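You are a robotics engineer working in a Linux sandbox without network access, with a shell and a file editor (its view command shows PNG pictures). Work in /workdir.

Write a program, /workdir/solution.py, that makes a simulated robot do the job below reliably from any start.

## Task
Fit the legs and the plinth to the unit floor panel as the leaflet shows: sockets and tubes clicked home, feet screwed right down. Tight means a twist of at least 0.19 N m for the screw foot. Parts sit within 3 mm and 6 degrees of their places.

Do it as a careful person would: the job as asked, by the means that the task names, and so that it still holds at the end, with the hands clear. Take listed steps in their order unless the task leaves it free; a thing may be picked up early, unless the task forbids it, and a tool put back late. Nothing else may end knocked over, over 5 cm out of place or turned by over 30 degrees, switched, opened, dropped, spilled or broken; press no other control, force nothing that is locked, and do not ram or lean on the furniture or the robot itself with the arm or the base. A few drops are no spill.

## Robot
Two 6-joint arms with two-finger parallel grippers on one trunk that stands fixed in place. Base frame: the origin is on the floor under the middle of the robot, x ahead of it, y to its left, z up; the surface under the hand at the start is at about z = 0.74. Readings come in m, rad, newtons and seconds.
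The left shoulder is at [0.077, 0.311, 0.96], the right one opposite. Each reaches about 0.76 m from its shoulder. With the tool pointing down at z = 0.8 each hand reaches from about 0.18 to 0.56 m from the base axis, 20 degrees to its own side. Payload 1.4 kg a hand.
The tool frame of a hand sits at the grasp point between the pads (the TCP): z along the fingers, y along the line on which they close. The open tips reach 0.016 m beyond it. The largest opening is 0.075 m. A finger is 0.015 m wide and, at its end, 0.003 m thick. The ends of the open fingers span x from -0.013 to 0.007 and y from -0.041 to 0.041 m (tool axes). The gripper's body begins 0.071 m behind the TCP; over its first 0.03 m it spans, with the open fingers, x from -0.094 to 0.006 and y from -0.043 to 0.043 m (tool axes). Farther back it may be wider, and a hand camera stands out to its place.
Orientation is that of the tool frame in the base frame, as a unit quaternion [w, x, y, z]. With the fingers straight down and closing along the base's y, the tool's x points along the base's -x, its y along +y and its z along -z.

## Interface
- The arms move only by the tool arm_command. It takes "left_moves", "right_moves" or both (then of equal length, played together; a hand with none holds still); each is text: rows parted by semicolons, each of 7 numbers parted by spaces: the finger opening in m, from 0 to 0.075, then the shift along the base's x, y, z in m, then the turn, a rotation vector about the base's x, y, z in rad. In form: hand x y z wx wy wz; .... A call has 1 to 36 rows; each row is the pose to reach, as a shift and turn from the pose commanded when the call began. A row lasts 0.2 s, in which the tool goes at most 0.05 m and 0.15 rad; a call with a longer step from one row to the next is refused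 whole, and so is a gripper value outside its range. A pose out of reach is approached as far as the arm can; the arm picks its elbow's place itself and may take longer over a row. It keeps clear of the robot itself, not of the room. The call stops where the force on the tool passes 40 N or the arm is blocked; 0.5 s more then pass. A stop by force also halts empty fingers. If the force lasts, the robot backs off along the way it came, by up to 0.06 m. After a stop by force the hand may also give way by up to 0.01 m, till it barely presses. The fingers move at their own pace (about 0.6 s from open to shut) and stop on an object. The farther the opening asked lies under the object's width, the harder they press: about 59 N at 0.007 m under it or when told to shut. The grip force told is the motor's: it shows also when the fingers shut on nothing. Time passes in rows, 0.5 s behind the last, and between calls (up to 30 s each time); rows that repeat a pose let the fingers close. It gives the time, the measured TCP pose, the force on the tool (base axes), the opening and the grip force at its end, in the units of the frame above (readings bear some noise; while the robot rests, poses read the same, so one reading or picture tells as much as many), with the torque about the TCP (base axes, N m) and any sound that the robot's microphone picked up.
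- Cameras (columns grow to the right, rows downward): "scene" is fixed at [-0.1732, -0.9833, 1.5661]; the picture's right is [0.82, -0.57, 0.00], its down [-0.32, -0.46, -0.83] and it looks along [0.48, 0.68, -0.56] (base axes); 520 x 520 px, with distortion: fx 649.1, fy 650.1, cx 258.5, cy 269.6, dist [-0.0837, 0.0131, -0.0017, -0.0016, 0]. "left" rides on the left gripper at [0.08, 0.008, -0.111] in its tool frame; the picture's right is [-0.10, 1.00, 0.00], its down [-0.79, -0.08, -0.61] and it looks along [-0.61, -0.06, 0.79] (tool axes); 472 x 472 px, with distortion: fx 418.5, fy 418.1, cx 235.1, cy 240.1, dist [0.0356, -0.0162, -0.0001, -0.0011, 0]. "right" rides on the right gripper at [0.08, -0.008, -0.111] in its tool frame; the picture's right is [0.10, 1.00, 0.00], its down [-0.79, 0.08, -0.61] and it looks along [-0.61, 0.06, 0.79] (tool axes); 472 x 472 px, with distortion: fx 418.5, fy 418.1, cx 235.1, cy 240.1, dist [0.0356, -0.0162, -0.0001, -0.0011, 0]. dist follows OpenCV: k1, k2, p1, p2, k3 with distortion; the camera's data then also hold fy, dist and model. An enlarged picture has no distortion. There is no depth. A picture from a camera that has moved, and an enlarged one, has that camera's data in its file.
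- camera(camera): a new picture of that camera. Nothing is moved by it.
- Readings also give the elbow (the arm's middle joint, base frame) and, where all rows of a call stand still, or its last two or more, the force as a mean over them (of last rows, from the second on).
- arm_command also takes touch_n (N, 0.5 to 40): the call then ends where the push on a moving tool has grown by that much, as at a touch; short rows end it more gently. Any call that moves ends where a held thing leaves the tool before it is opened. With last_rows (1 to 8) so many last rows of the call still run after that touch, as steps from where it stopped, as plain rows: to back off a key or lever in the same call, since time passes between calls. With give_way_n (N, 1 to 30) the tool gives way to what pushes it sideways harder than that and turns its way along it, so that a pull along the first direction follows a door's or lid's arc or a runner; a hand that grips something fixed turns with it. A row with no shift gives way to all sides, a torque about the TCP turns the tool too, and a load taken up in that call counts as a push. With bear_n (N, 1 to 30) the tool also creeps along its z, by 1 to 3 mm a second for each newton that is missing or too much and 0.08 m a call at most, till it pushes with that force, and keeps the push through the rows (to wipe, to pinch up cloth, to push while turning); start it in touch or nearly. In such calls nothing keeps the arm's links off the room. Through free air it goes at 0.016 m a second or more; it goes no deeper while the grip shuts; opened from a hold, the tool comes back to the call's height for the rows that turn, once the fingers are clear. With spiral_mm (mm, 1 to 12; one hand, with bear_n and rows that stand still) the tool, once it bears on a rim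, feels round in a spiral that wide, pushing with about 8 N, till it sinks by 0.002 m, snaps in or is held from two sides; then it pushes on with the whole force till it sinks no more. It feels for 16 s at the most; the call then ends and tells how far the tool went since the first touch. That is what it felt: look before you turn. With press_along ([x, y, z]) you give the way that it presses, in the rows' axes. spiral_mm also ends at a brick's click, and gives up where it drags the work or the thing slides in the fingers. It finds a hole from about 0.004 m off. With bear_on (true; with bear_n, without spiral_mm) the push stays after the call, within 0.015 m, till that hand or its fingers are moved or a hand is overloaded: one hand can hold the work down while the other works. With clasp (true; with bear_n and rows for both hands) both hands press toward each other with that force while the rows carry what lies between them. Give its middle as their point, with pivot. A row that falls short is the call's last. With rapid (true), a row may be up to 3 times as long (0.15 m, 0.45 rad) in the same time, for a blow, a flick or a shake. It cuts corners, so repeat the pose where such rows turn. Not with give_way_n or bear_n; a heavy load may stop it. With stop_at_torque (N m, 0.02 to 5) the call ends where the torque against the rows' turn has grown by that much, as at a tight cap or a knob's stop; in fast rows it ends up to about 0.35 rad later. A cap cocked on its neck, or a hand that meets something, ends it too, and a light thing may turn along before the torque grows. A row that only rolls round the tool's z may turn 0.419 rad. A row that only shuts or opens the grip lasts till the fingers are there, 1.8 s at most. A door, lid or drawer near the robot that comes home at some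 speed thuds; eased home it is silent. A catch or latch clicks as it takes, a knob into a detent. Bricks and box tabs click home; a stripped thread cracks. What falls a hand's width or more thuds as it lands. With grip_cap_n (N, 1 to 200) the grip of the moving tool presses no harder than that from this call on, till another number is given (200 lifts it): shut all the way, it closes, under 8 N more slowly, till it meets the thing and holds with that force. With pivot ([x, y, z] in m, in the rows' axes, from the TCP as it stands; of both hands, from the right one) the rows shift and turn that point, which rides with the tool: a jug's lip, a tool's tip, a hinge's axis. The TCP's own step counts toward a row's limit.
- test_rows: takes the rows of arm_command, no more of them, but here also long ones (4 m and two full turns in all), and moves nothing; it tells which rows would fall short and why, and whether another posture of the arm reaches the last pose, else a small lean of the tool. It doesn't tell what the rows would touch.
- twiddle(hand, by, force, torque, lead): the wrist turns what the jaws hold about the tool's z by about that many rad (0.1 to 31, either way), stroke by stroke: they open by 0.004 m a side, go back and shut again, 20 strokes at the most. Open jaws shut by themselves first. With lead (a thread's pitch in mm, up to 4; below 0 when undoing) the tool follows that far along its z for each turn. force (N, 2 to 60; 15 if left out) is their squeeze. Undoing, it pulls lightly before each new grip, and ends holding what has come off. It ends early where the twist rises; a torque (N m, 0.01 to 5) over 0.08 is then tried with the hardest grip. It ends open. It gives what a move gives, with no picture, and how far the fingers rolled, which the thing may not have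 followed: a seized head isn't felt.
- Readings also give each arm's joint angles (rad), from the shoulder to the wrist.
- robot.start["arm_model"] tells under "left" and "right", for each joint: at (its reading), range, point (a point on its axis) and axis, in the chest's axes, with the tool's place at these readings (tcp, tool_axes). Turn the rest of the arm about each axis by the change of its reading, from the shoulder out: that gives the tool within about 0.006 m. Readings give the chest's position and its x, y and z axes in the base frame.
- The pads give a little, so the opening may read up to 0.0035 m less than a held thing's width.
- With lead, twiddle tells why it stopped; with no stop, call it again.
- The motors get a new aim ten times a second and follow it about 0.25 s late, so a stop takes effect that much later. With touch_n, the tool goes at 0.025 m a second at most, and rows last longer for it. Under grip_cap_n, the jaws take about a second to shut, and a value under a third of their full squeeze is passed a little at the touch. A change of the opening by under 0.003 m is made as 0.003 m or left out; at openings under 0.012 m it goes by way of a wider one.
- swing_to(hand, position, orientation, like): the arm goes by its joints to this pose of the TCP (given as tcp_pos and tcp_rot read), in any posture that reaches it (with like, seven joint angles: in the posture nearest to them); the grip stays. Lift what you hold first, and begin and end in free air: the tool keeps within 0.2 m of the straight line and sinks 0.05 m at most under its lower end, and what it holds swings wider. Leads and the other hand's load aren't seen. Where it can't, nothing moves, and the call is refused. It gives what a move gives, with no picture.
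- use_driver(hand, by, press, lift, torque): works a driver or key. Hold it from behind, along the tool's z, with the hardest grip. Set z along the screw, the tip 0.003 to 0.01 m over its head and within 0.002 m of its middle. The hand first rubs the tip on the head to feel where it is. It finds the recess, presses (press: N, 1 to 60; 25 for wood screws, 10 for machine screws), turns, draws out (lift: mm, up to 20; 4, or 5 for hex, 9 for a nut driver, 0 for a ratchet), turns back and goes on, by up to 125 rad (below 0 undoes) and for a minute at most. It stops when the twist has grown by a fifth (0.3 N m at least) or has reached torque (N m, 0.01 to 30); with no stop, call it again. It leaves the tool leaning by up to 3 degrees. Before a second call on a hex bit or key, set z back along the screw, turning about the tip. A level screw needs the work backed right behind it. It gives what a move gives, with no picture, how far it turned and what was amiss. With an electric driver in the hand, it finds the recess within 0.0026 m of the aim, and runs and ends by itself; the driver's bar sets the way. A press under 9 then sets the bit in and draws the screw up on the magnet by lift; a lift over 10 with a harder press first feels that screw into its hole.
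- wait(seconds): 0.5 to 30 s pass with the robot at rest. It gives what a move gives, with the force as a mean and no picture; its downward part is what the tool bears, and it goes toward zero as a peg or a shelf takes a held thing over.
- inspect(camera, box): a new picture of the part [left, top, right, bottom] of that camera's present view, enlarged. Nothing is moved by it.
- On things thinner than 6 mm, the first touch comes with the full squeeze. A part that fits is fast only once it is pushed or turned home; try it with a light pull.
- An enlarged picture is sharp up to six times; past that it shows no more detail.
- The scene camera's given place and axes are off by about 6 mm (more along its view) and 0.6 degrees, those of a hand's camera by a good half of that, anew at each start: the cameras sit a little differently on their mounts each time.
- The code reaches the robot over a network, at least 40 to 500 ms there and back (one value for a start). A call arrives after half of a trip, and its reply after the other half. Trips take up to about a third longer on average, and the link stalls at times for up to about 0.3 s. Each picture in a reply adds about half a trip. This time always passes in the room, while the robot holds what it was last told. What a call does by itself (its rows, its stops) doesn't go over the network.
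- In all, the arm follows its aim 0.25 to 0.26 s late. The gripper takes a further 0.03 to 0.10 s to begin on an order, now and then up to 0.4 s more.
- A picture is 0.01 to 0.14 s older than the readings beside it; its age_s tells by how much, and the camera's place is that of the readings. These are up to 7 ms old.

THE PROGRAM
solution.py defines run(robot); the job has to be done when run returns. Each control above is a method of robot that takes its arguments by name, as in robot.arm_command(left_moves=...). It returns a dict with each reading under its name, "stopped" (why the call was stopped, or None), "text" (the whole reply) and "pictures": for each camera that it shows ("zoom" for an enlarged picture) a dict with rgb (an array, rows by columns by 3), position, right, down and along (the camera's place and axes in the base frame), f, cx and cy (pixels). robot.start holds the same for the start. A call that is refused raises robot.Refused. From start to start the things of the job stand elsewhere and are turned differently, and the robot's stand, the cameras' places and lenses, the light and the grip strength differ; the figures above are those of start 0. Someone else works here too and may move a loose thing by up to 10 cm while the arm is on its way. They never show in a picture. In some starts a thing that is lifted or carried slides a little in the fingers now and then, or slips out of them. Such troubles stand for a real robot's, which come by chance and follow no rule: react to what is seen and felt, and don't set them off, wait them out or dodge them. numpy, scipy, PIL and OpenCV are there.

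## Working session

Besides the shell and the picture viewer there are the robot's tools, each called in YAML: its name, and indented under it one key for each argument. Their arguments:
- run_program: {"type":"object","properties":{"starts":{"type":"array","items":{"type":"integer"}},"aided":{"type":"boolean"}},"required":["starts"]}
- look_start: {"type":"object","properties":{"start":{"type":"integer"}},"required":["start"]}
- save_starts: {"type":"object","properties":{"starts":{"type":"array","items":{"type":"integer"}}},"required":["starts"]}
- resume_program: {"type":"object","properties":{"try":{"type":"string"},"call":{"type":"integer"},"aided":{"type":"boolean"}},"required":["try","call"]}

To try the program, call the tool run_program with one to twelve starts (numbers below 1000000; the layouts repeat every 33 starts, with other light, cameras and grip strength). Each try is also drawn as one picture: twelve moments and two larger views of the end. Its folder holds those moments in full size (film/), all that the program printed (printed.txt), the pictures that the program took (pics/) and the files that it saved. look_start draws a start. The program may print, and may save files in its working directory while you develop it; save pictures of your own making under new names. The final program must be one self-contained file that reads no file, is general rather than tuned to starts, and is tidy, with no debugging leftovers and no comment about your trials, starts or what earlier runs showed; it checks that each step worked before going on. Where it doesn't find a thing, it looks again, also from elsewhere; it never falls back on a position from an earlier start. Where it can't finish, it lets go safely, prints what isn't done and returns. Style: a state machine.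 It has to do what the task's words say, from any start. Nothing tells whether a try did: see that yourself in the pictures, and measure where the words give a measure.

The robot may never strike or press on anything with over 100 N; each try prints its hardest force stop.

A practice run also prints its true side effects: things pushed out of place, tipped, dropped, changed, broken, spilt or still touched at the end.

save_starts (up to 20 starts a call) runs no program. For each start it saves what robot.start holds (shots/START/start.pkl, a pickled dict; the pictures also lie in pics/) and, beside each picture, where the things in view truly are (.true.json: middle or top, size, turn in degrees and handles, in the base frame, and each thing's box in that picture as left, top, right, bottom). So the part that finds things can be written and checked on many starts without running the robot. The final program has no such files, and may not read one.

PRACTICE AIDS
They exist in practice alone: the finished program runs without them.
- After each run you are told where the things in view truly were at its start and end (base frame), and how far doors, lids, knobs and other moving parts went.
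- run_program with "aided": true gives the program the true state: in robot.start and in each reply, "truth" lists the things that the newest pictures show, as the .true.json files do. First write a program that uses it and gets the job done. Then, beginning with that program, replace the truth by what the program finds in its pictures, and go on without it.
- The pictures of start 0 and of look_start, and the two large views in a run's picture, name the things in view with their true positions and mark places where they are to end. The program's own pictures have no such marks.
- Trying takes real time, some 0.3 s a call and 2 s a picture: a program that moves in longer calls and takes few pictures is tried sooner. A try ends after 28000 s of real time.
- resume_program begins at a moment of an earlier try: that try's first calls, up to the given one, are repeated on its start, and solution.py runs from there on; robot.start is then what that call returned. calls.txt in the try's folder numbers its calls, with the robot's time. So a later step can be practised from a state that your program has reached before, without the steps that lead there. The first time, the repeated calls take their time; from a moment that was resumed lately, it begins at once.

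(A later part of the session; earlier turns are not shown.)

View /workdir/runs/068_start419/film.png

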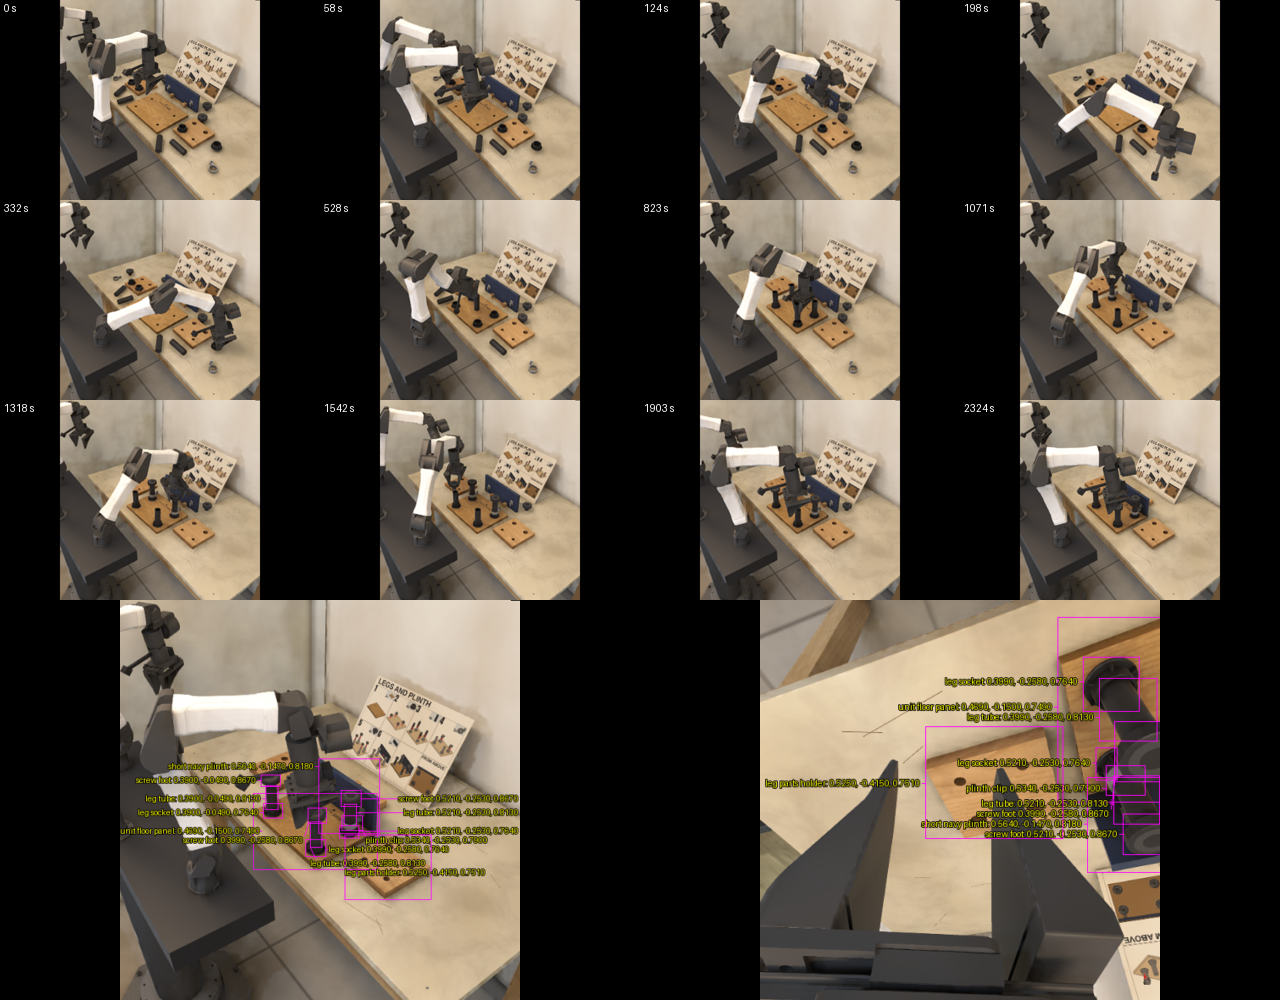

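```bash
cd /workdir && cat src/75_screwing.py; sed -n '600,606p' runs/068_start414/calls.txt | cut -c1-260; cmp solution.py cache/solution_068.py && echo same
```

```text
# ---------------------------------------------------------------- screwing a foot down

TIGHT = 0.19
WRIST_FRICTION = 0.17


def plan_strokes(rig, foot):
    """The arm, the grip and the number of steps of YAWS by which it can turn the foot clockwise from there."""
    grips = GRIPS[FOOT][0]
    styles = np.flatnonzero(lean_of(grips[0] @ spin("x", np.pi)) < 46 * DEG)
    able = Station(rig.arms, foot, rig.obstacles(foot), "rest").taking[..., styles] < 2.0
    runs = np.cumprod([np.roll(able, k, 1) for k in range(20)], 0).sum(0) - 1
    merit = np.log(np.maximum(runs, 0.01)) - 2 * lean_of(grips[0, styles] @ spin("x", np.pi)) ** 2
    hand, turn, style = np.unravel_index(np.argmax(merit), merit.shape)
    if runs[hand, turn, style] < 1:
        raise Setback("the foot cannot be reached for turning")
    return rig.arms[hand], grips[turn, styles[style]], runs[hand, turn, style] * 10 * DEG


def swivel(rig, arm, part, grip, start, end, pace, **options):
    """Takes the hand round the part's axis. Returns the angle reached, and whether the twist stopped it."""
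    angles = np.linspace(start, end, int(abs(end - start) / pace) + 2)[1:]
    reply = rig.move({arm: arm.solve(part.pose @ spin("z", angles) @ grip)[0]}, **options)
    if "crack" in reply["text"]:
        print("a thread cracked")
    reached = end + wrapped(heading(inverse(part.pose) @ arm.tool @ inverse(grip)) - end)
    return reached, bool(reply["stopped"])


def try_twist(rig, arm, foot, grip, start):
    """Leans on the foot by small turns, for as long as it offers resistance. Returns the angle reached."""
    angle = start
    for ahead in np.arange(2, 20, 1.5):
        angle = swivel(rig, arm, foot, grip, angle, start - ahead * DEG, 2 * DEG)[0]
        foot.home = arm.torque[2] > WRIST_FRICTION + 1.5 * TIGHT
        say("  check", arm.torque, round(-angle / DEG, 1), foot.home)  # dev
        if foot.home or ahead > 3 and arm.torque[2] < WRIST_FRICTION + 0.02:
            break
    return angle


def turn_on(rig, arm, foot, grip, stroke):
    """One stroke with the foot held, slow toward the end of the thread. Returns the angle reached."""
    free, angle = 2 * np.pi * (THREAD_LENGTH / THREAD_PITCH - 0.12) - foot.turned, 0.0
    while angle > 10 * DEG - stroke and not foot.home:
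        fast = free + angle > 10 * DEG
        end, pace, limit = (min(stroke, free), 7 * DEG, 0.5) if fast else (min(stroke, 12 * DEG - angle), 2.5 * DEG, 0.25)
        before, (angle, stopped) = angle, swivel(rig, arm, foot, grip, angle, -end, pace, stop_at_torque=limit)
        say("  stroke", round(-angle / DEG), "of", round(foot.turned / DEG), stopped, arm.torque, ((origin(arm.tool @ inverse(grip)) - origin(foot.pose)) * 1e3).round(1))  # dev
        if stopped or arm.torque[2] > WRIST_FRICTION + 0.05:
            angle = try_twist(rig, arm, foot, grip, angle)
        if angle > before - DEG:
            break
    return angle


def screw_down(rig, foot):
    """Turns the foot stroke by stroke until it resists with more than the twist asked for. Returns the arm used."""
    arm, grip, stroke = plan_strokes(rig, foot)
    say("  strokes", arm.name, round(stroke / DEG), "tilt", round(lean_of(grip @ spin("x", np.pi)) / DEG))  # dev
    arm.opening = OPEN
    rig.travel(arm, arm.solve(way_out(foot.pose @ grip, LIFT)[1])[0])
    view, tube = rig.look(arm), rig.fitted(TUBE, foot.seat[1])[0]
    fit = best_fit([view], FOOT, foot.pose, [0.003, 0.003, 0.0007, 0.002, 0.002, 0],
                   [thing for thing in rig.obstacles(foot, tube) if thing.kind.tone == "black"])
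    say("  foot", (between(foot.pose, fit.pose) * 1e3).round(1), fit.matched, round(fit.share, 2))  # dev
    keep("foot", view, [Thing(FOOT, fit.pose)])  # dev
    if fit.share > 0.45:
        rig.place_panel(moved(rig.panel.pose, origin(fit.pose) - origin(foot.pose)))
    reach_for(rig, arm, foot.pose @ grip)
    while not foot.home:
        rig.settle(arm, foot.pose @ grip, 0.0025)
        arm.push = np.zeros(6)
        rig.set_jaws({arm: 0.0})
        if arm.width < 0.02:
            rig.things.remove(foot)
            let_go(rig, arm, OPEN, LIFT)
            raise Setback("the foot is not in its tube", tube.middle)
        if abs(arm.width - 0.0535) > 0.004 or foot.turned > 4 * np.pi * THREAD_LENGTH / THREAD_PITCH:
            let_go(rig, arm, OPEN, LIFT)
            raise Setback("the foot does not screw down")
        arm.push = np.r_[-3 * UP, np.cross(origin(foot.pose) - origin(arm.tool), -3 * UP)]
        angle = turn_on(rig, arm, foot, grip, stroke - 6 * DEG)
        foot.turned -= angle
        left = max(THREAD_LENGTH - THREAD_PITCH * foot.turned / (2 * np.pi), 0) * (not foot.home)
        foot.pose[2, 3] = rig.seat(*foot.seat)[2, 3] + left
        rig.set_jaws({arm: OPEN})
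        arm.push = None
        if not foot.home:
            swivel(rig, arm, foot, grip, angle, 0.0, 7 * DEG)
    rig.slide(arm, *way_out(arm.tool, LIFT))
    return arm
600 1278.5 s arm_command
601 1280.0 s arm_command
602 1287.5 s arm_command
603 1288.5 s arm_command
604 1295.2 s arm_command
605 1296.8 s arm_command
606 1304.3 s arm_command
same
```

```bash
cd /workdir && cat > /tmp/last.py <<'E'
import cv2,glob,numpy as np,sys
ims=[]
for s in sys.argv[2:]:
    fs=sorted(glob.glob(f'/workdir/runs/{sys.argv[1]}_start{s}/pics/*_zoom.png'),key=lambda f:int(f.split('/')[-1].split('_')[0]))
    for f in (fs[-8],fs[-6],fs[-4]):
        im=cv2.resize(cv2.imread(f),(300,300),interpolation=cv2.INTER_AREA); im=(255*(im/255.)**0.6).astype(np.uint8)[:230]
        cv2.putText(im,s,(2,14),0,0.5,(0,0,255),1); ims.append(im)
ims+=[np.zeros_like(ims[0])]*(-len(ims)%6)
cv2.imwrite('/tmp/a.png',np.vstack([np.hstack(ims[i:i+6]) for i in range(0,len(ims),6)]))
E
python3 /tmp/last.py 068 412 413 416 417 418 419 420 421; cat runs/068_start4*/printed.txt | grep -ci crack
```

```text
0
```

View /tmp/a.png

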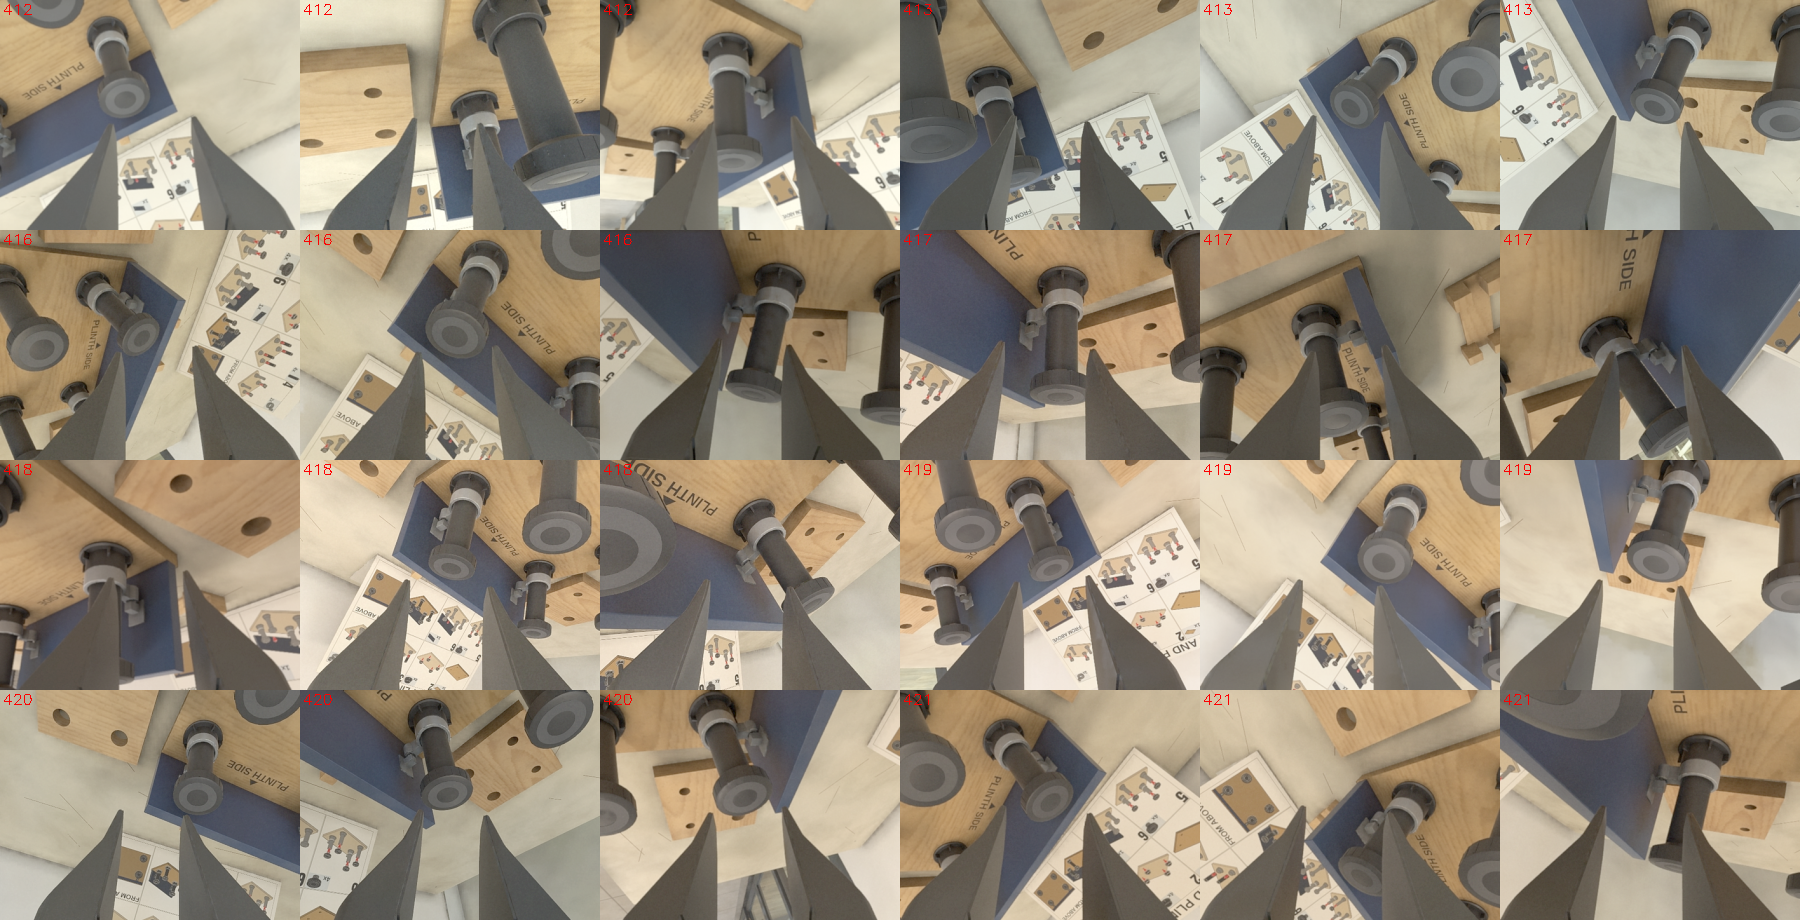

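run_program:
  starts: [424,425,426,427,428,429,430,431,432,436,438,444]

```text
start 424: the program ran to its end; ended at 1892 s after 855 calls; force stops 0; side effects: leg tube3 on the floor; picture: runs/069_start424/film.png
truly, at the start (base frame, m): unit floor panel middle [0.424, -0.107, 0.749], turned -96.0 degrees; plinth clip middle [0.381, -0.541, 0.748], turned 73.0 degrees; short navy plinth middle [0.628, -0.083, 0.805], turned -102.0 degrees; leg socket middle [0.411, 0.264, 0.759], turned -30.0 degrees; leg tube middle [0.276, 0.127, 0.756], turned 68.0 degrees; screw foot middle [0.558, 0.32, 0.76], turned -129.0 degrees; leg socket middle [0.431, -0.321, 0.768], turned -90.0 degrees; leg tube middle [0.298, -0.373, 0.756], turned -71.0 degrees; screw foot middle [0.634, -0.342, 0.76], turned 39.0 degrees; leg socket middle [0.431, 0.121, 0.768], turned -90.0 degrees; leg tube middle [0.341, 0.167, 0.756], turned -83.0 degrees; screw foot middle [0.613, 0.14, 0.76], turned 15.0 degrees; leg socket middle [0.367, -0.405, 0.759], turned 169.0 degrees; leg tube middle [0.269, -0.425, 0.756], turned 95.0 degrees; screw foot middle [0.525, -0.498, 0.76], turned 174.0 degrees; leg parts holder middle [0.475, 0.165, 0.751], turned -90.0 degrees
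truly, at the end (base frame, m): unit floor panel middle [0.424, -0.107, 0.749], turned -96.0 degrees; plinth clip middle [0.381, -0.541, 0.748], turned 73.0 degrees; short navy plinth middle [0.628, -0.083, 0.805], turned -102.0 degrees; leg socket middle [0.36, 0.006, 0.764], turned -158.0 degrees; leg tube middle [0.46, -0.216, 0.813], turned 127.0 degrees; screw foot middle [0.558, 0.32, 0.76], turned -129.0 degrees; leg socket middle [0.481, -0.007, 0.764], turned -56.0 degrees; leg tube middle [0.481, -0.007, 0.813], turned -146.0 degrees; screw foot middle [0.634, -0.342, 0.76], turned 39.0 degrees; leg socket middle [0.46, -0.216, 0.764], turned -132.0 degrees; leg tube middle [0.36, 0.006, 0.813], turned -109.0 degrees; screw foot middle [0.613, 0.14, 0.76], turned 15.0 degrees; leg socket middle [0.338, -0.203, 0.764], turned -152.0 degrees; leg tube middle [0.08, -0.418, 0.016], turned 3.0 degrees; screw foot middle [0.525, -0.498, 0.76], turned 174.0 degrees; leg parts holder middle [0.475, -0.365, 0.751], turned -90.0 degrees
choose: no socket is in sight
take: the tube is not where it was
choose: no tube is in sight
choose: no tube is in sight
choose: no tube is in sight
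choose: no tube is in sight
choose: no tube is in sight
choose: no tube is in sight
choose: no tube is in sight
choose: no tube is in sight
choose: no tube is in sight
not done: tube 4, clip 1, clip 2, foot 1, foot 2, foot 3, foot 4, plinth 1

start 425: the program ran to its end; ended at 2250 s after 1103 calls; force stops 0; side effects: none; picture: runs/069_start425/film.png
truly, at the start (base frame, m): unit floor panel middle [0.49, -0.05, 0.749], turned -97.0 degrees; plinth clip middle [0.496, 0.391, 0.748], turned 140.0 degrees; plinth clip middle [0.396, -0.443, 0.748], turned 73.0 degrees; short navy plinth middle [0.681, -0.009, 0.805], turned -96.0 degrees; leg socket middle [0.481, 0.259, 0.768], turned -90.0 degrees; screw foot middle [0.745, 0.297, 0.76], turned 88.0 degrees; leg socket middle [0.481, -0.271, 0.768], turned -90.0 degrees; leg tube middle [0.346, -0.284, 0.756], turned 85.0 degrees; screw foot middle [0.568, -0.437, 0.76], turned -110.0 degrees; leg socket middle [0.481, 0.171, 0.768], turned -90.0 degrees; leg tube middle [0.388, 0.183, 0.79], turned -92.0 degrees; screw foot middle [0.381, 0.329, 0.76], turned -4.0 degrees; leg socket middle [0.481, -0.359, 0.768], turned -90.0 degrees; leg tube middle [0.414, -0.279, 0.756], turned -89.0 degrees; screw foot middle [0.753, -0.215, 0.76], turned 155.0 degrees; leg parts holder middle [0.525, -0.315, 0.751], turned -90.0 degrees
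truly, at the end (base frame, m): unit floor panel middle [0.49, -0.051, 0.749], turned -97.0 degrees; plinth clip middle [0.563, 0.046, 0.79], turned -97.0 degrees; plinth clip middle [0.535, -0.162, 0.79], turned -99.0 degrees; short navy plinth middle [0.584, -0.063, 0.818], turned -98.0 degrees; leg socket middle [0.55, 0.048, 0.764], turned -118.0 degrees; leg tube middle [0.523, -0.161, 0.813], turned 132.0 degrees; screw foot middle [0.429, 0.063, 0.867], turned 69.0 degrees; leg socket middle [0.523, -0.161, 0.764], turned -72.0 degrees; leg tube middle [0.429, 0.063, 0.813], turned -177.0 degrees; screw foot middle [0.523, -0.161, 0.867], turned -46.0 degrees; leg socket middle [0.429, 0.063, 0.764], turned -103.0 degrees; leg tube middle [0.55, 0.048, 0.813], turned 70.0 degrees; screw foot middle [0.55, 0.048, 0.867], turned -32.0 degrees; leg socket middle [0.402, -0.145, 0.764], turned -57.0 degrees; leg tube middle [0.402, -0.145, 0.813], turned 147.0 degrees; screw foot middle [0.402, -0.145, 0.867], turned 167.0 degrees
take: something is in the right hand's way
legs and plinth are fitted

start 426: the program ran to its end; ended at 2050 s after 796 calls; force stops 0; side effects: none; picture: runs/069_start426/film.png
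truly, at the start (base frame, m): unit floor panel middle [0.397, -0.162, 0.749], turned -93.0 degrees; plinth clip middle [0.307, 0.204, 0.748], turned 1.0 degrees; plinth clip middle [0.39, -0.589, 0.748], turned -169.0 degrees; short navy plinth middle [0.573, -0.119, 0.805], turned -83.0 degrees; leg socket middle [0.413, 0.291, 0.758], turned 51.0 degrees; leg tube middle [0.275, 0.05, 0.756], turned -16.0 degrees; screw foot middle [0.537, 0.202, 0.76], turned 109.0 degrees; leg socket middle [0.381, -0.371, 0.768], turned -90.0 degrees; leg tube middle [0.28, -0.382, 0.79], turned -96.0 degrees; screw foot middle [0.604, -0.348, 0.76], turned -124.0 degrees; leg socket middle [0.381, 0.071, 0.768], turned -90.0 degrees; leg tube middle [0.222, 0.198, 0.756], turned 115.0 degrees; screw foot middle [0.598, 0.103, 0.76], turned 47.0 degrees; leg socket middle [0.381, -0.459, 0.768], turned -90.0 degrees; leg tube middle [0.268, -0.503, 0.756], turned -61.0 degrees; screw foot middle [0.534, -0.512, 0.76], turned 78.0 degrees
truly, at the end (base frame, m): unit floor panel middle [0.396, -0.162, 0.749], turned -93.0 degrees; plinth clip middle [0.45, -0.271, 0.79], turned -94.0 degrees; plinth clip middle [0.462, -0.061, 0.791], turned -93.0 degrees; short navy plinth middle [0.491, -0.167, 0.818], turned -93.0 degrees; leg socket middle [0.328, -0.053, 0.764], turned -2.0 degrees; leg tube middle [0.316, -0.263, 0.813], turned 101.0 degrees; screw foot middle [0.316, -0.263, 0.867], turned 89.0 degrees; leg socket middle [0.449, -0.06, 0.764], turned -47.0 degrees; leg tube middle [0.449, -0.06, 0.813], turned -44.0 degrees; screw foot middle [0.437, -0.27, 0.867], turned -121.0 degrees; leg socket middle [0.316, -0.263, 0.764], turned -137.0 degrees; leg tube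 middle [0.437, -0.27, 0.813], turned 111.0 degrees; screw foot middle [0.328, -0.053, 0.867], turned 14.0 degrees; leg socket middle [0.437, -0.27, 0.764], turned -58.0 degrees; leg tube middle [0.328, -0.053, 0.813], turned 154.0 degrees; screw foot middle [0.449, -0.06, 0.867], turned 133.0 degrees
legs and plinth are fitted

start 427: the program ran to its end; ended at 3020 s after 1385 calls; force stops 0; side effects: none; picture: runs/069_start427/film.png
truly, at the start (base frame, m): unit floor panel middle [0.549, -0.106, 0.749], turned -90.0 degrees; plinth clip middle [0.389, 0.01, 0.748], turned 164.0 degrees; plinth clip middle [0.408, -0.586, 0.748], turned -81.0 degrees; short navy plinth middle [0.738, -0.044, 0.805], turned -84.0 degrees; leg socket middle [0.555, 0.328, 0.758], turned 135.0 degrees; leg tube middle [0.376, 0.139, 0.756], turned 84.0 degrees; screw foot middle [0.422, 0.331, 0.76], turned 54.0 degrees; leg socket middle [0.524, -0.313, 0.768], turned -97.0 degrees; leg tube middle [0.379, -0.302, 0.756], turned -14.0 degrees; screw foot middle [0.75, -0.411, 0.76], turned -62.0 degrees; leg socket middle [0.484, 0.101, 0.759], turned -59.0 degrees; leg tube middle [0.395, 0.199, 0.79], turned -76.0 degrees; screw foot middle [0.698, 0.209, 0.76], turned -162.0 degrees; leg socket middle [0.513, -0.4, 0.768], turned -97.0 degrees; leg tube middle [0.389, -0.436, 0.756], turned -82.0 degrees; screw foot middle [0.372, -0.198, 0.76], turned 154.0 degrees
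truly, at the end (base frame, m): unit floor panel middle [0.549, -0.105, 0.749], turned -91.0 degrees; plinth clip middle [0.607, -0.211, 0.79], turned -91.0 degrees; plinth clip middle [0.611, -0.001, 0.79], turned -93.0 degrees; short navy plinth middle [0.738, -0.044, 0.805], turned -84.0 degrees; leg socket middle [0.477, 0.002, 0.764], turned 98.0 degrees; leg tube middle [0.594, -0.211, 0.813], turned -160.0 degrees; screw foot middle [0.594, -0.211, 0.867], turned 4.0 degrees; leg socket middle [0.599, -0.001, 0.764], turned -69.0 degrees; leg tube middle [0.473, -0.208, 0.814], turned -96.0 degrees; screw foot middle [0.477, 0.002, 0.867], turned -15.0 degrees; leg socket middle [0.472, -0.208, 0.764], turned 58.0 degrees; leg tube middle [0.599, -0.001, 0.813], turned -98.0 degrees; screw foot middle [0.473, -0.208, 0.877], turned 173.0 degrees; leg socket middle [0.594, -0.211, 0.764], turned -79.0 degrees; leg tube middle [0.477, 0.002, 0.813], turned 144.0 degrees; screw foot middle [0.599, -0.001, 0.867], turned 164.0 degrees
screw: the foot does not screw down
screw: the foot does not screw down
screw: the foot does not screw down
screw: the foot does not screw down
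screw: the foot does not screw down
screw: the foot does not screw down
screw: the foot does not screw down
screw: the foot does not screw down
screw: the foot does not screw down
not done: foot 4, plinth 1

start 428: the program ran to its end; ended at 2868 s after 1307 calls; force stops 0; side effects: none; picture: runs/069_start428/film.png
truly, at the start (base frame, m): unit floor panel middle [0.475, 0.053, 0.749], turned -86.0 degrees; plinth clip middle [0.359, 0.439, 0.748], turned 156.0 degrees; plinth clip middle [0.397, -0.326, 0.748], turned -108.0 degrees; short navy plinth middle [0.696, -0.012, 0.805], turned -98.0 degrees; leg socket middle [0.481, 0.359, 0.768], turned -90.0 degrees; leg tube middle [0.378, 0.283, 0.756], turned -180.0 degrees; screw foot middle [0.44, 0.46, 0.76], turned -96.0 degrees; leg socket middle [0.511, -0.164, 0.768], turned -93.0 degrees; leg tube middle [0.343, -0.172, 0.756], turned 154.0 degrees; screw foot middle [0.653, -0.199, 0.76], turned 135.0 degrees; leg socket middle [0.481, 0.271, 0.768], turned -90.0 degrees; leg tube middle [0.318, 0.312, 0.756], turned -48.0 degrees; screw foot middle [0.75, 0.258, 0.76], turned -26.0 degrees; leg socket middle [0.563, -0.379, 0.758], turned -152.0 degrees; leg tube middle [0.423, -0.239, 0.79], turned -79.0 degrees; screw foot middle [0.434, -0.462, 0.76], turned -155.0 degrees
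truly, at the end (base frame, m): unit floor panel middle [0.469, 0.054, 0.749], turned -92.0 degrees; plinth clip middle [0.531, 0.157, 0.79], turned -90.0 degrees; plinth clip middle [0.524, -0.053, 0.79], turned -89.0 degrees; short navy plinth middle [0.563, 0.052, 0.818], turned -92.0 degrees; leg tube middle [0.397, 0.161, 0.813], turned -153.0 degrees; screw foot middle [0.519, 0.157, 0.867], turned -141.0 degrees; leg socket middle [0.512, -0.053, 0.764], turned -88.0 degrees; leg tube middle [0.512, -0.053, 0.813], turned -158.0 degrees; screw foot middle [0.39, -0.049, 0.867], turned 175.0 degrees; leg socket middle [0.519, 0.157, 0.764], turned -110.0 degrees; leg tube middle [0.39, -0.049, 0.813], turned -74.0 degrees; screw foot middle [0.397, 0.161, 0.867], turned -70.0 degrees; leg tube middle [0.519, 0.157, 0.813], turned -38.0 degrees; screw foot middle [0.512, -0.053, 0.867], turned -104.0 degrees; leg parts holder middle [0.525, 0.316, 0.751], turned -91.0 degrees
choose: no foot is in sight
choose: no foot is in sight
take: the foot was missed
take: the foot was missed
check_plinth: the plinth is not at its seat with its pins in the eyes
legs and plinth are fitted

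start 429: the program ran to its end; ended at 1350 s after 700 calls; force stops 0; side effects: leg tube2 on the floor; picture: runs/069_start429/film.png
truly, at the start (base frame, m): unit floor panel middle [0.501, -0.015, 0.749], turned -88.0 degrees; plinth clip middle [0.542, 0.445, 0.748], turned -51.0 degrees; plinth clip middle [0.399, -0.47, 0.748], turned 49.0 degrees; short navy plinth middle [0.702, -0.009, 0.805], turned -85.0 degrees; leg socket middle [0.483, 0.308, 0.768], turned -93.0 degrees; leg tube middle [0.37, 0.21, 0.756], turned 180.0 degrees; screw foot middle [0.657, 0.243, 0.76], turned 88.0 degrees; leg socket middle [0.472, -0.235, 0.768], turned -90.0 degrees; leg tube middle [0.346, -0.135, 0.756], turned -103.0 degrees; screw foot middle [0.539, -0.442, 0.76], turned -22.0 degrees; leg socket middle [0.479, 0.22, 0.768], turned -93.0 degrees; leg tube middle [0.369, 0.306, 0.756], turned -60.0 degrees; leg socket middle [0.472, -0.323, 0.768], turned -90.0 degrees; leg tube middle [0.352, -0.299, 0.756], turned -131.0 degrees; screw foot middle [0.652, -0.26, 0.76], turned -146.0 degrees; leg parts holder middle [0.516, -0.279, 0.751], turned -90.0 degrees
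truly, at the end (base frame, m): unit floor panel middle [0.502, -0.016, 0.749], turned -88.0 degrees; plinth clip middle [0.542, 0.445, 0.748], turned -51.0 degrees; plinth clip middle [0.399, -0.47, 0.748], turned 49.0 degrees; short navy plinth middle [0.702, -0.009, 0.805], turned -85.0 degrees; leg socket middle [0.545, 0.091, 0.764], turned -117.0 degrees; leg tube middle [0.553, -0.119, 0.813], turned 23.0 degrees; screw foot middle [0.657, 0.243, 0.76], turned 88.0 degrees; leg socket middle [0.553, -0.119, 0.764], turned -79.0 degrees; leg tube middle [0.424, 0.087, 0.813], turned -139.0 degrees; screw foot middle [0.539, -0.442, 0.76], turned -22.0 degrees; leg socket middle [0.424, 0.087, 0.764], turned -111.0 degrees; leg tube middle [0.513, 0.07, 0.016], turned -112.0 degrees; screw foot middle [0.344, 0.406, 0.76], turned -96.0 degrees; leg socket middle [0.431, -0.123, 0.764], turned -63.0 degrees; leg tube middle [0.545, 0.091, 0.813], turned -153.0 degrees; screw foot middle [0.652, -0.26, 0.76], turned -146.0 degrees
take: a part slipped out of the left hand
choose: no tube is in sight
take: the tube is not where it was
choose: no tube is in sight
choose: no tube is in sight
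choose: no tube is in sight
choose: no tube is in sight
choose: no tube is in sight
choose: no tube is in sight
not done: tube 4, clip 1, clip 2, foot 1, foot 2, foot 3, foot 4, plinth 1

start 430: the program ran to its end; ended at 1977 s after 918 calls; force stops 0; side effects: none; picture: runs/069_start430/film.png
truly, at the start (base frame, m): unit floor panel middle [0.5, -0.102, 0.749], turned -92.0 degrees; plinth clip middle [0.323, 0.295, 0.748], turned -148.0 degrees; plinth clip middle [0.468, -0.519, 0.748], turned -114.0 degrees; short navy plinth middle [0.678, -0.009, 0.805], turned -81.0 degrees; leg socket middle [0.495, 0.205, 0.768], turned -96.0 degrees; leg tube middle [0.358, 0.157, 0.756], turned 26.0 degrees; leg socket middle [0.553, -0.324, 0.768], turned -94.0 degrees; leg tube middle [0.384, -0.298, 0.79], turned -116.0 degrees; screw foot middle [0.307, -0.277, 0.76], turned -160.0 degrees; leg tube middle [0.449, 0.32, 0.756], turned -166.0 degrees; screw foot middle [0.573, 0.325, 0.76], turned -117.0 degrees; leg socket middle [0.546, -0.412, 0.768], turned -94.0 degrees; leg tube middle [0.428, -0.403, 0.756], turned 95.0 degrees; screw foot middle [0.626, -0.515, 0.76], turned -125.0 degrees; leg parts holder middle [0.593, -0.371, 0.751], turned -94.0 degrees; leg parts holder middle [0.534, 0.157, 0.751], turned -96.0 degrees
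truly, at the end (base frame, m): unit floor panel middle [0.499, -0.102, 0.749], turned -92.0 degrees; plinth clip middle [0.556, -0.209, 0.79], turned -94.0 degrees; plinth clip middle [0.562, 0.0, 0.791], turned -94.0 degrees; short navy plinth middle [0.595, -0.106, 0.818], turned -91.0 degrees; leg socket middle [0.55, 0.001, 0.764], turned -118.0 degrees; leg socket middle [0.543, -0.209, 0.764], turned -82.0 degrees; screw foot middle [0.543, -0.209, 0.867], turned 174.0 degrees; leg tube middle [0.421, -0.204, 0.813], turned 159.0 degrees; screw foot middle [0.55, 0.001, 0.867], turned -145.0 degrees; leg socket middle [0.421, -0.204, 0.764], turned -71.0 degrees; leg tube middle [0.543, -0.209, 0.813], turned -162.0 degrees; leg parts holder middle [0.593, -0.371, 0.751], turned -94.0 degrees
legs and plinth are fitted

start 431: the program ran to its end; ended at 2066 s after 956 calls; force stops 0; side effects: none; picture: runs/069_start431/film.png
truly, at the start (base frame, m): unit floor panel middle [0.495, 0.05, 0.749], turned -90.0 degrees; plinth clip middle [0.351, 0.493, 0.748], turned -27.0 degrees; plinth clip middle [0.492, -0.366, 0.748], turned -157.0 degrees; short navy plinth middle [0.692, 0.115, 0.805], turned -89.0 degrees; leg socket middle [0.475, 0.351, 0.768], turned -87.0 degrees; leg tube middle [0.357, 0.264, 0.756], turned 76.0 degrees; screw foot middle [0.708, 0.34, 0.76], turned 44.0 degrees; leg socket middle [0.481, -0.171, 0.768], turned -90.0 degrees; leg tube middle [0.379, -0.176, 0.756], turned 178.0 degrees; screw foot middle [0.306, 0.072, 0.76], turned -133.0 degrees; leg socket middle [0.48, 0.263, 0.768], turned -87.0 degrees; leg tube middle [0.386, 0.366, 0.79], turned -65.0 degrees; screw foot middle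 [0.46, 0.47, 0.76], turned -161.0 degrees; leg socket middle [0.481, -0.259, 0.768], turned -90.0 degrees; leg tube middle [0.386, -0.257, 0.756], turned -17.0 degrees; screw foot middle [0.654, -0.192, 0.76], turned -68.0 degrees
truly, at the end (base frame, m): unit floor panel middle [0.499, 0.049, 0.749], turned -90.0 degrees; plinth clip middle [0.558, 0.155, 0.79], turned -90.0 degrees; plinth clip middle [0.56, -0.055, 0.79], turned -91.0 degrees; short navy plinth middle [0.595, 0.05, 0.818], turned -90.0 degrees; leg socket middle [0.545, 0.155, 0.764], turned -114.0 degrees; leg tube middle [0.547, -0.055, 0.813], turned -60.0 degrees; screw foot middle [0.425, -0.056, 0.867], turned 19.0 degrees; leg socket middle [0.547, -0.055, 0.764], turned -85.0 degrees; leg tube middle [0.423, 0.154, 0.813], turned -137.0 degrees; screw foot middle [0.547, -0.055, 0.867], turned -164.0 degrees; leg socket middle [0.423, 0.154, 0.764], turned -98.0 degrees; leg tube middle [0.545, 0.155, 0.813], turned 157.0 degrees; screw foot middle [0.545, 0.155, 0.867], turned 169.0 degrees; leg socket middle [0.425, -0.056, 0.764], turned -56.0 degrees; leg tube middle [0.425, -0.056, 0.813], turned -172.0 degrees; screw foot middle [0.423, 0.154, 0.867], turned -12.0 degrees
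take: the tube is not where it was
legs and plinth are fitted

start 432: the program ran to its end; ended at 2102 s after 973 calls; force stops 0; side effects: none; picture: runs/069_start432/film.png
truly, at the start (base frame, m): unit floor panel middle [0.424, -0.099, 0.749], turned -93.0 degrees; plinth clip middle [0.357, -0.484, 0.748], turned 1.0 degrees; short navy plinth middle [0.652, -0.041, 0.805], turned -69.0 degrees; leg socket middle [0.431, 0.209, 0.768], turned -90.0 degrees; leg tube middle [0.319, 0.116, 0.756], turned 125.0 degrees; screw foot middle [0.55, 0.286, 0.76], turned -179.0 degrees; leg socket middle [0.431, -0.321, 0.768], turned -90.0 degrees; leg tube middle [0.308, -0.317, 0.756], turned 141.0 degrees; screw foot middle [0.615, -0.498, 0.76], turned 36.0 degrees; leg socket middle [0.431, 0.121, 0.768], turned -90.0 degrees; leg tube middle [0.318, 0.227, 0.756], turned 140.0 degrees; leg socket middle [0.454, -0.488, 0.758], turned 88.0 degrees; leg tube middle [0.324, -0.371, 0.756], turned 147.0 degrees; screw foot middle [0.673, -0.356, 0.76], turned -62.0 degrees; leg parts holder middle [0.475, 0.165, 0.751], turned -90.0 degrees; leg parts holder middle [0.475, -0.365, 0.751], turned -90.0 degrees
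truly, at the end (base frame, m): unit floor panel middle [0.425, -0.103, 0.749], turned -96.0 degrees; plinth clip middle [0.495, -0.004, 0.79], turned -93.0 degrees; plinth clip middle [0.474, -0.213, 0.79], turned -94.0 degrees; short navy plinth middle [0.52, -0.111, 0.818], turned -96.0 degrees; leg socket middle [0.482, -0.003, 0.764], turned -114.0 degrees; leg tube middle [0.482, -0.003, 0.813], turned 132.0 degrees; screw foot middle [0.361, 0.009, 0.867], turned 106.0 degrees; leg socket middle [0.462, -0.212, 0.764], turned -79.0 degrees; screw foot middle [0.462, -0.212, 0.867], turned 66.0 degrees; leg socket middle [0.361, 0.009, 0.764], turned -115.0 degrees; leg tube middle [0.34, -0.2, 0.813], turned -137.0 degrees; screw foot middle [0.482, -0.003, 0.867], turned 28.0 degrees; leg socket middle [0.34, -0.2, 0.764], turned 123.0 degrees; leg tube middle [0.462, -0.212, 0.813], turned -145.0 degrees; leg parts holder middle [0.475, -0.365, 0.751], turned -90.0 degrees; leg parts holder middle [0.475, 0.165, 0.751], turned -90.0 degrees
take: the tube is not where it was
take: a part slipped out of the right hand
hang_plinth: the plinth's pins have jammed
legs and plinth are fitted

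start 436: the program ran to its end; ended at 2128 s after 917 calls; force stops 0; side effects: none; picture: runs/069_start436/film.png
truly, at the start (base frame, m): unit floor panel middle [0.445, 0.0, 0.749], turned -90.0 degrees; plinth clip middle [0.351, 0.474, 0.748], turned 56.0 degrees; short navy plinth middle [0.641, -0.009, 0.805], turned -95.0 degrees; leg socket middle [0.374, 0.348, 0.759], turned 160.0 degrees; leg tube middle [0.269, 0.145, 0.756], turned 69.0 degrees; screw foot middle [0.511, 0.402, 0.76], turned 33.0 degrees; leg socket middle [0.436, -0.203, 0.768], turned -92.0 degrees; leg tube middle [0.276, -0.186, 0.756], turned -89.0 degrees; screw foot middle [0.624, -0.225, 0.76], turned 21.0 degrees; leg socket middle [0.375, 0.206, 0.768], turned -89.0 degrees; leg tube middle [0.289, 0.328, 0.756], turned 87.0 degrees; screw foot middle [0.646, 0.251, 0.76], turned 104.0 degrees; leg socket middle [0.433, -0.291, 0.768], turned -92.0 degrees; leg tube middle [0.328, -0.287, 0.756], turned -94.0 degrees; screw foot middle [0.358, -0.48, 0.76], turned -18.0 degrees; leg parts holder middle [0.418, 0.251, 0.751], turned -89.0 degrees
truly, at the end (base frame, m): unit floor panel middle [0.428, -0.002, 0.749], turned -97.0 degrees; plinth clip middle [0.501, 0.094, 0.79], turned -98.0 degrees; plinth clip middle [0.474, -0.114, 0.791], turned -98.0 degrees; short navy plinth middle [0.523, -0.015, 0.818], turned -98.0 degrees; leg socket middle [0.341, -0.097, 0.764], turned 21.0 degrees; leg tube middle [0.367, 0.111, 0.813], turned -131.0 degrees; screw foot middle [0.488, 0.096, 0.867], turned -31.0 degrees; leg socket middle [0.367, 0.111, 0.764], turned -62.0 degrees; leg tube middle [0.341, -0.097, 0.813], turned 85.0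 degrees; screw foot middle [0.341, -0.097, 0.867], turned 102.0 degrees; leg socket middle [0.488, 0.096, 0.764], turned -105.0 degrees; leg tube middle [0.488, 0.096, 0.813], turned 148.0 degrees; screw foot middle [0.367, 0.111, 0.867], turned 75.0 degrees; leg socket middle [0.462, -0.112, 0.764], turned -76.0 degrees; leg tube middle [0.462, -0.112, 0.813], turned -172.0 degrees; screw foot middle [0.462, -0.112, 0.867], turned 18.0 degrees
legs and plinth are fitted

start 438: the program ran to its end; ended at 2496 s after 1088 calls; force stops 0; side effects: none; picture: runs/069_start438/film.png
truly, at the start (base frame, m): unit floor panel middle [0.458, -0.145, 0.749], turned -89.0 degrees; plinth clip middle [0.304, 0.252, 0.748], turned -4.0 degrees; plinth clip middle [0.543, -0.571, 0.748], turned 62.0 degrees; short navy plinth middle [0.635, -0.132, 0.805], turned -99.0 degrees; leg socket middle [0.422, 0.163, 0.768], turned -94.0 degrees; leg tube middle [0.279, -0.028, 0.756], turned 109.0 degrees; screw foot middle [0.396, 0.289, 0.76], turned 140.0 degrees; leg socket middle [0.384, -0.357, 0.76], turned 72.0 degrees; leg tube middle [0.321, -0.447, 0.756], turned -41.0 degrees; screw foot middle [0.634, -0.491, 0.76], turned 19.0 degrees; leg socket middle [0.416, 0.075, 0.768], turned -94.0 degrees; leg tube middle [0.308, 0.118, 0.79], turned -113.0 degrees; screw foot middle [0.523, 0.254, 0.76], turned -104.0 degrees; leg socket middle [0.446, -0.451, 0.768], turned -84.0 degrees; leg tube middle [0.288, -0.576, 0.756], turned 22.0 degrees; screw foot middle [0.631, -0.385, 0.76], turned -121.0 degrees
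truly, at the end (base frame, m): unit floor panel middle [0.461, -0.141, 0.749], turned -91.0 degrees; plinth clip middle [0.521, -0.037, 0.79], turned -90.0 degrees; plinth clip middle [0.52, -0.247, 0.79], turned -91.0 degrees; short navy plinth middle [0.557, -0.143, 0.818], turned -90.0 degrees; leg socket middle [0.388, -0.035, 0.764], turned -118.0 degrees; leg tube middle [0.388, -0.035, 0.813], turned 140.0 degrees; leg socket middle [0.385, -0.245, 0.764], turned 56.0 degrees; leg tube middle [0.385, -0.245, 0.813], turned -122.0 degrees; screw foot middle [0.507, -0.247, 0.867], turned 46.0 degrees; leg socket middle [0.507, -0.247, 0.764], turned -140.0 degrees; leg tube middle [0.51, -0.037, 0.813], turned -150.0 degrees; screw foot middle [0.385, -0.245, 0.867], turned -132.0 degrees; leg socket middle [0.51, -0.037, 0.764], turned -37.0 degrees; leg tube middle [0.507, -0.247, 0.813], turned -174.0 degrees; screw foot middle [0.51, -0.037, 0.867], turned -79.0 degrees; leg parts holder middle [0.485, -0.403, 0.751], turned -84.0 degrees
take: the tube is not where it was
take: something is in the right hand's way
take_plinth: the plinth is not where it was
take_plinth: the plinth is not where it was
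legs and plinth are fitted

start 444: the program ran to its end; ended at 2787 s after 1341 calls; force stops 1, the hardest at 40 N; side effects: none; picture: runs/069_start444/film.png
truly, at the start (base frame, m): unit floor panel middle [0.495, -0.1, 0.749], turned -90.0 degrees; plinth clip middle [0.39, 0.401, 0.748], turned 53.0 degrees; plinth clip middle [0.47, -0.524, 0.748], turned 94.0 degrees; short navy plinth middle [0.758, -0.09, 0.8], turned -86.0 degrees; leg socket middle [0.502, 0.291, 0.758], turned 89.0 degrees; leg tube middle [0.352, 0.111, 0.756], turned 38.0 degrees; screw foot middle [0.605, 0.321, 0.76], turned -165.0 degrees; leg socket middle [0.48, -0.321, 0.768], turned -90.0 degrees; leg tube middle [0.323, -0.166, 0.756], turned 83.0 degrees; screw foot middle [0.386, -0.442, 0.76], turned -84.0 degrees; leg socket middle [0.427, 0.11, 0.759], turned 4.0 degrees; leg tube middle [0.41, 0.251, 0.756], turned 71.0 degrees; screw foot middle [0.675, 0.151, 0.76], turned 148.0 degrees; leg socket middle [0.48, -0.409, 0.768], turned -90.0 degrees; leg tube middle [0.34, -0.333, 0.756], turned 120.0 degrees; screw foot middle [0.681, -0.418, 0.76], turned 61.0 degrees
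truly, at the end (base frame, m): unit floor panel middle [0.491, -0.094, 0.749], turned -94.0 degrees; plinth clip middle [0.556, 0.006, 0.79], turned -94.0 degrees; plinth clip middle [0.543, -0.203, 0.79], turned -92.0 degrees; short navy plinth middle [0.585, -0.1, 0.818], turned -93.0 degrees; leg socket middle [0.545, 0.007, 0.764], turned 54.0 degrees; leg tube middle [0.53, -0.202, 0.813], turned 145.0 degrees; screw foot middle [0.53, -0.202, 0.867], turned 139.0 degrees; leg socket middle [0.53, -0.202, 0.764], turned -84.0 degrees; screw foot middle [0.545, 0.007, 0.867], turned -37.0 degrees; leg socket middle [0.408, -0.194, 0.764], turned 12.0 degrees; leg tube middle [0.423, 0.015, 0.813], turned 138.0 degrees; screw foot middle [0.423, 0.015, 0.867], turned 124.0 degrees; leg socket middle [0.423, 0.015, 0.764], turned -49.0 degrees; leg tube middle [0.408, -0.194, 0.813], turned -132.0 degrees; screw foot middle [0.408, -0.194, 0.867], turned 113.0 degrees; leg parts holder middle [0.524, -0.365, 0.751], turned -90.0 degrees
insert: the tube did not go home
insert: the tube did not go home
insert: the tube did not go home
insert: the tube did not go home
insert: the tube did not go home
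insert: the tube did not go home
take_plinth: the plinth was missed
legs and plinth are fitted
```

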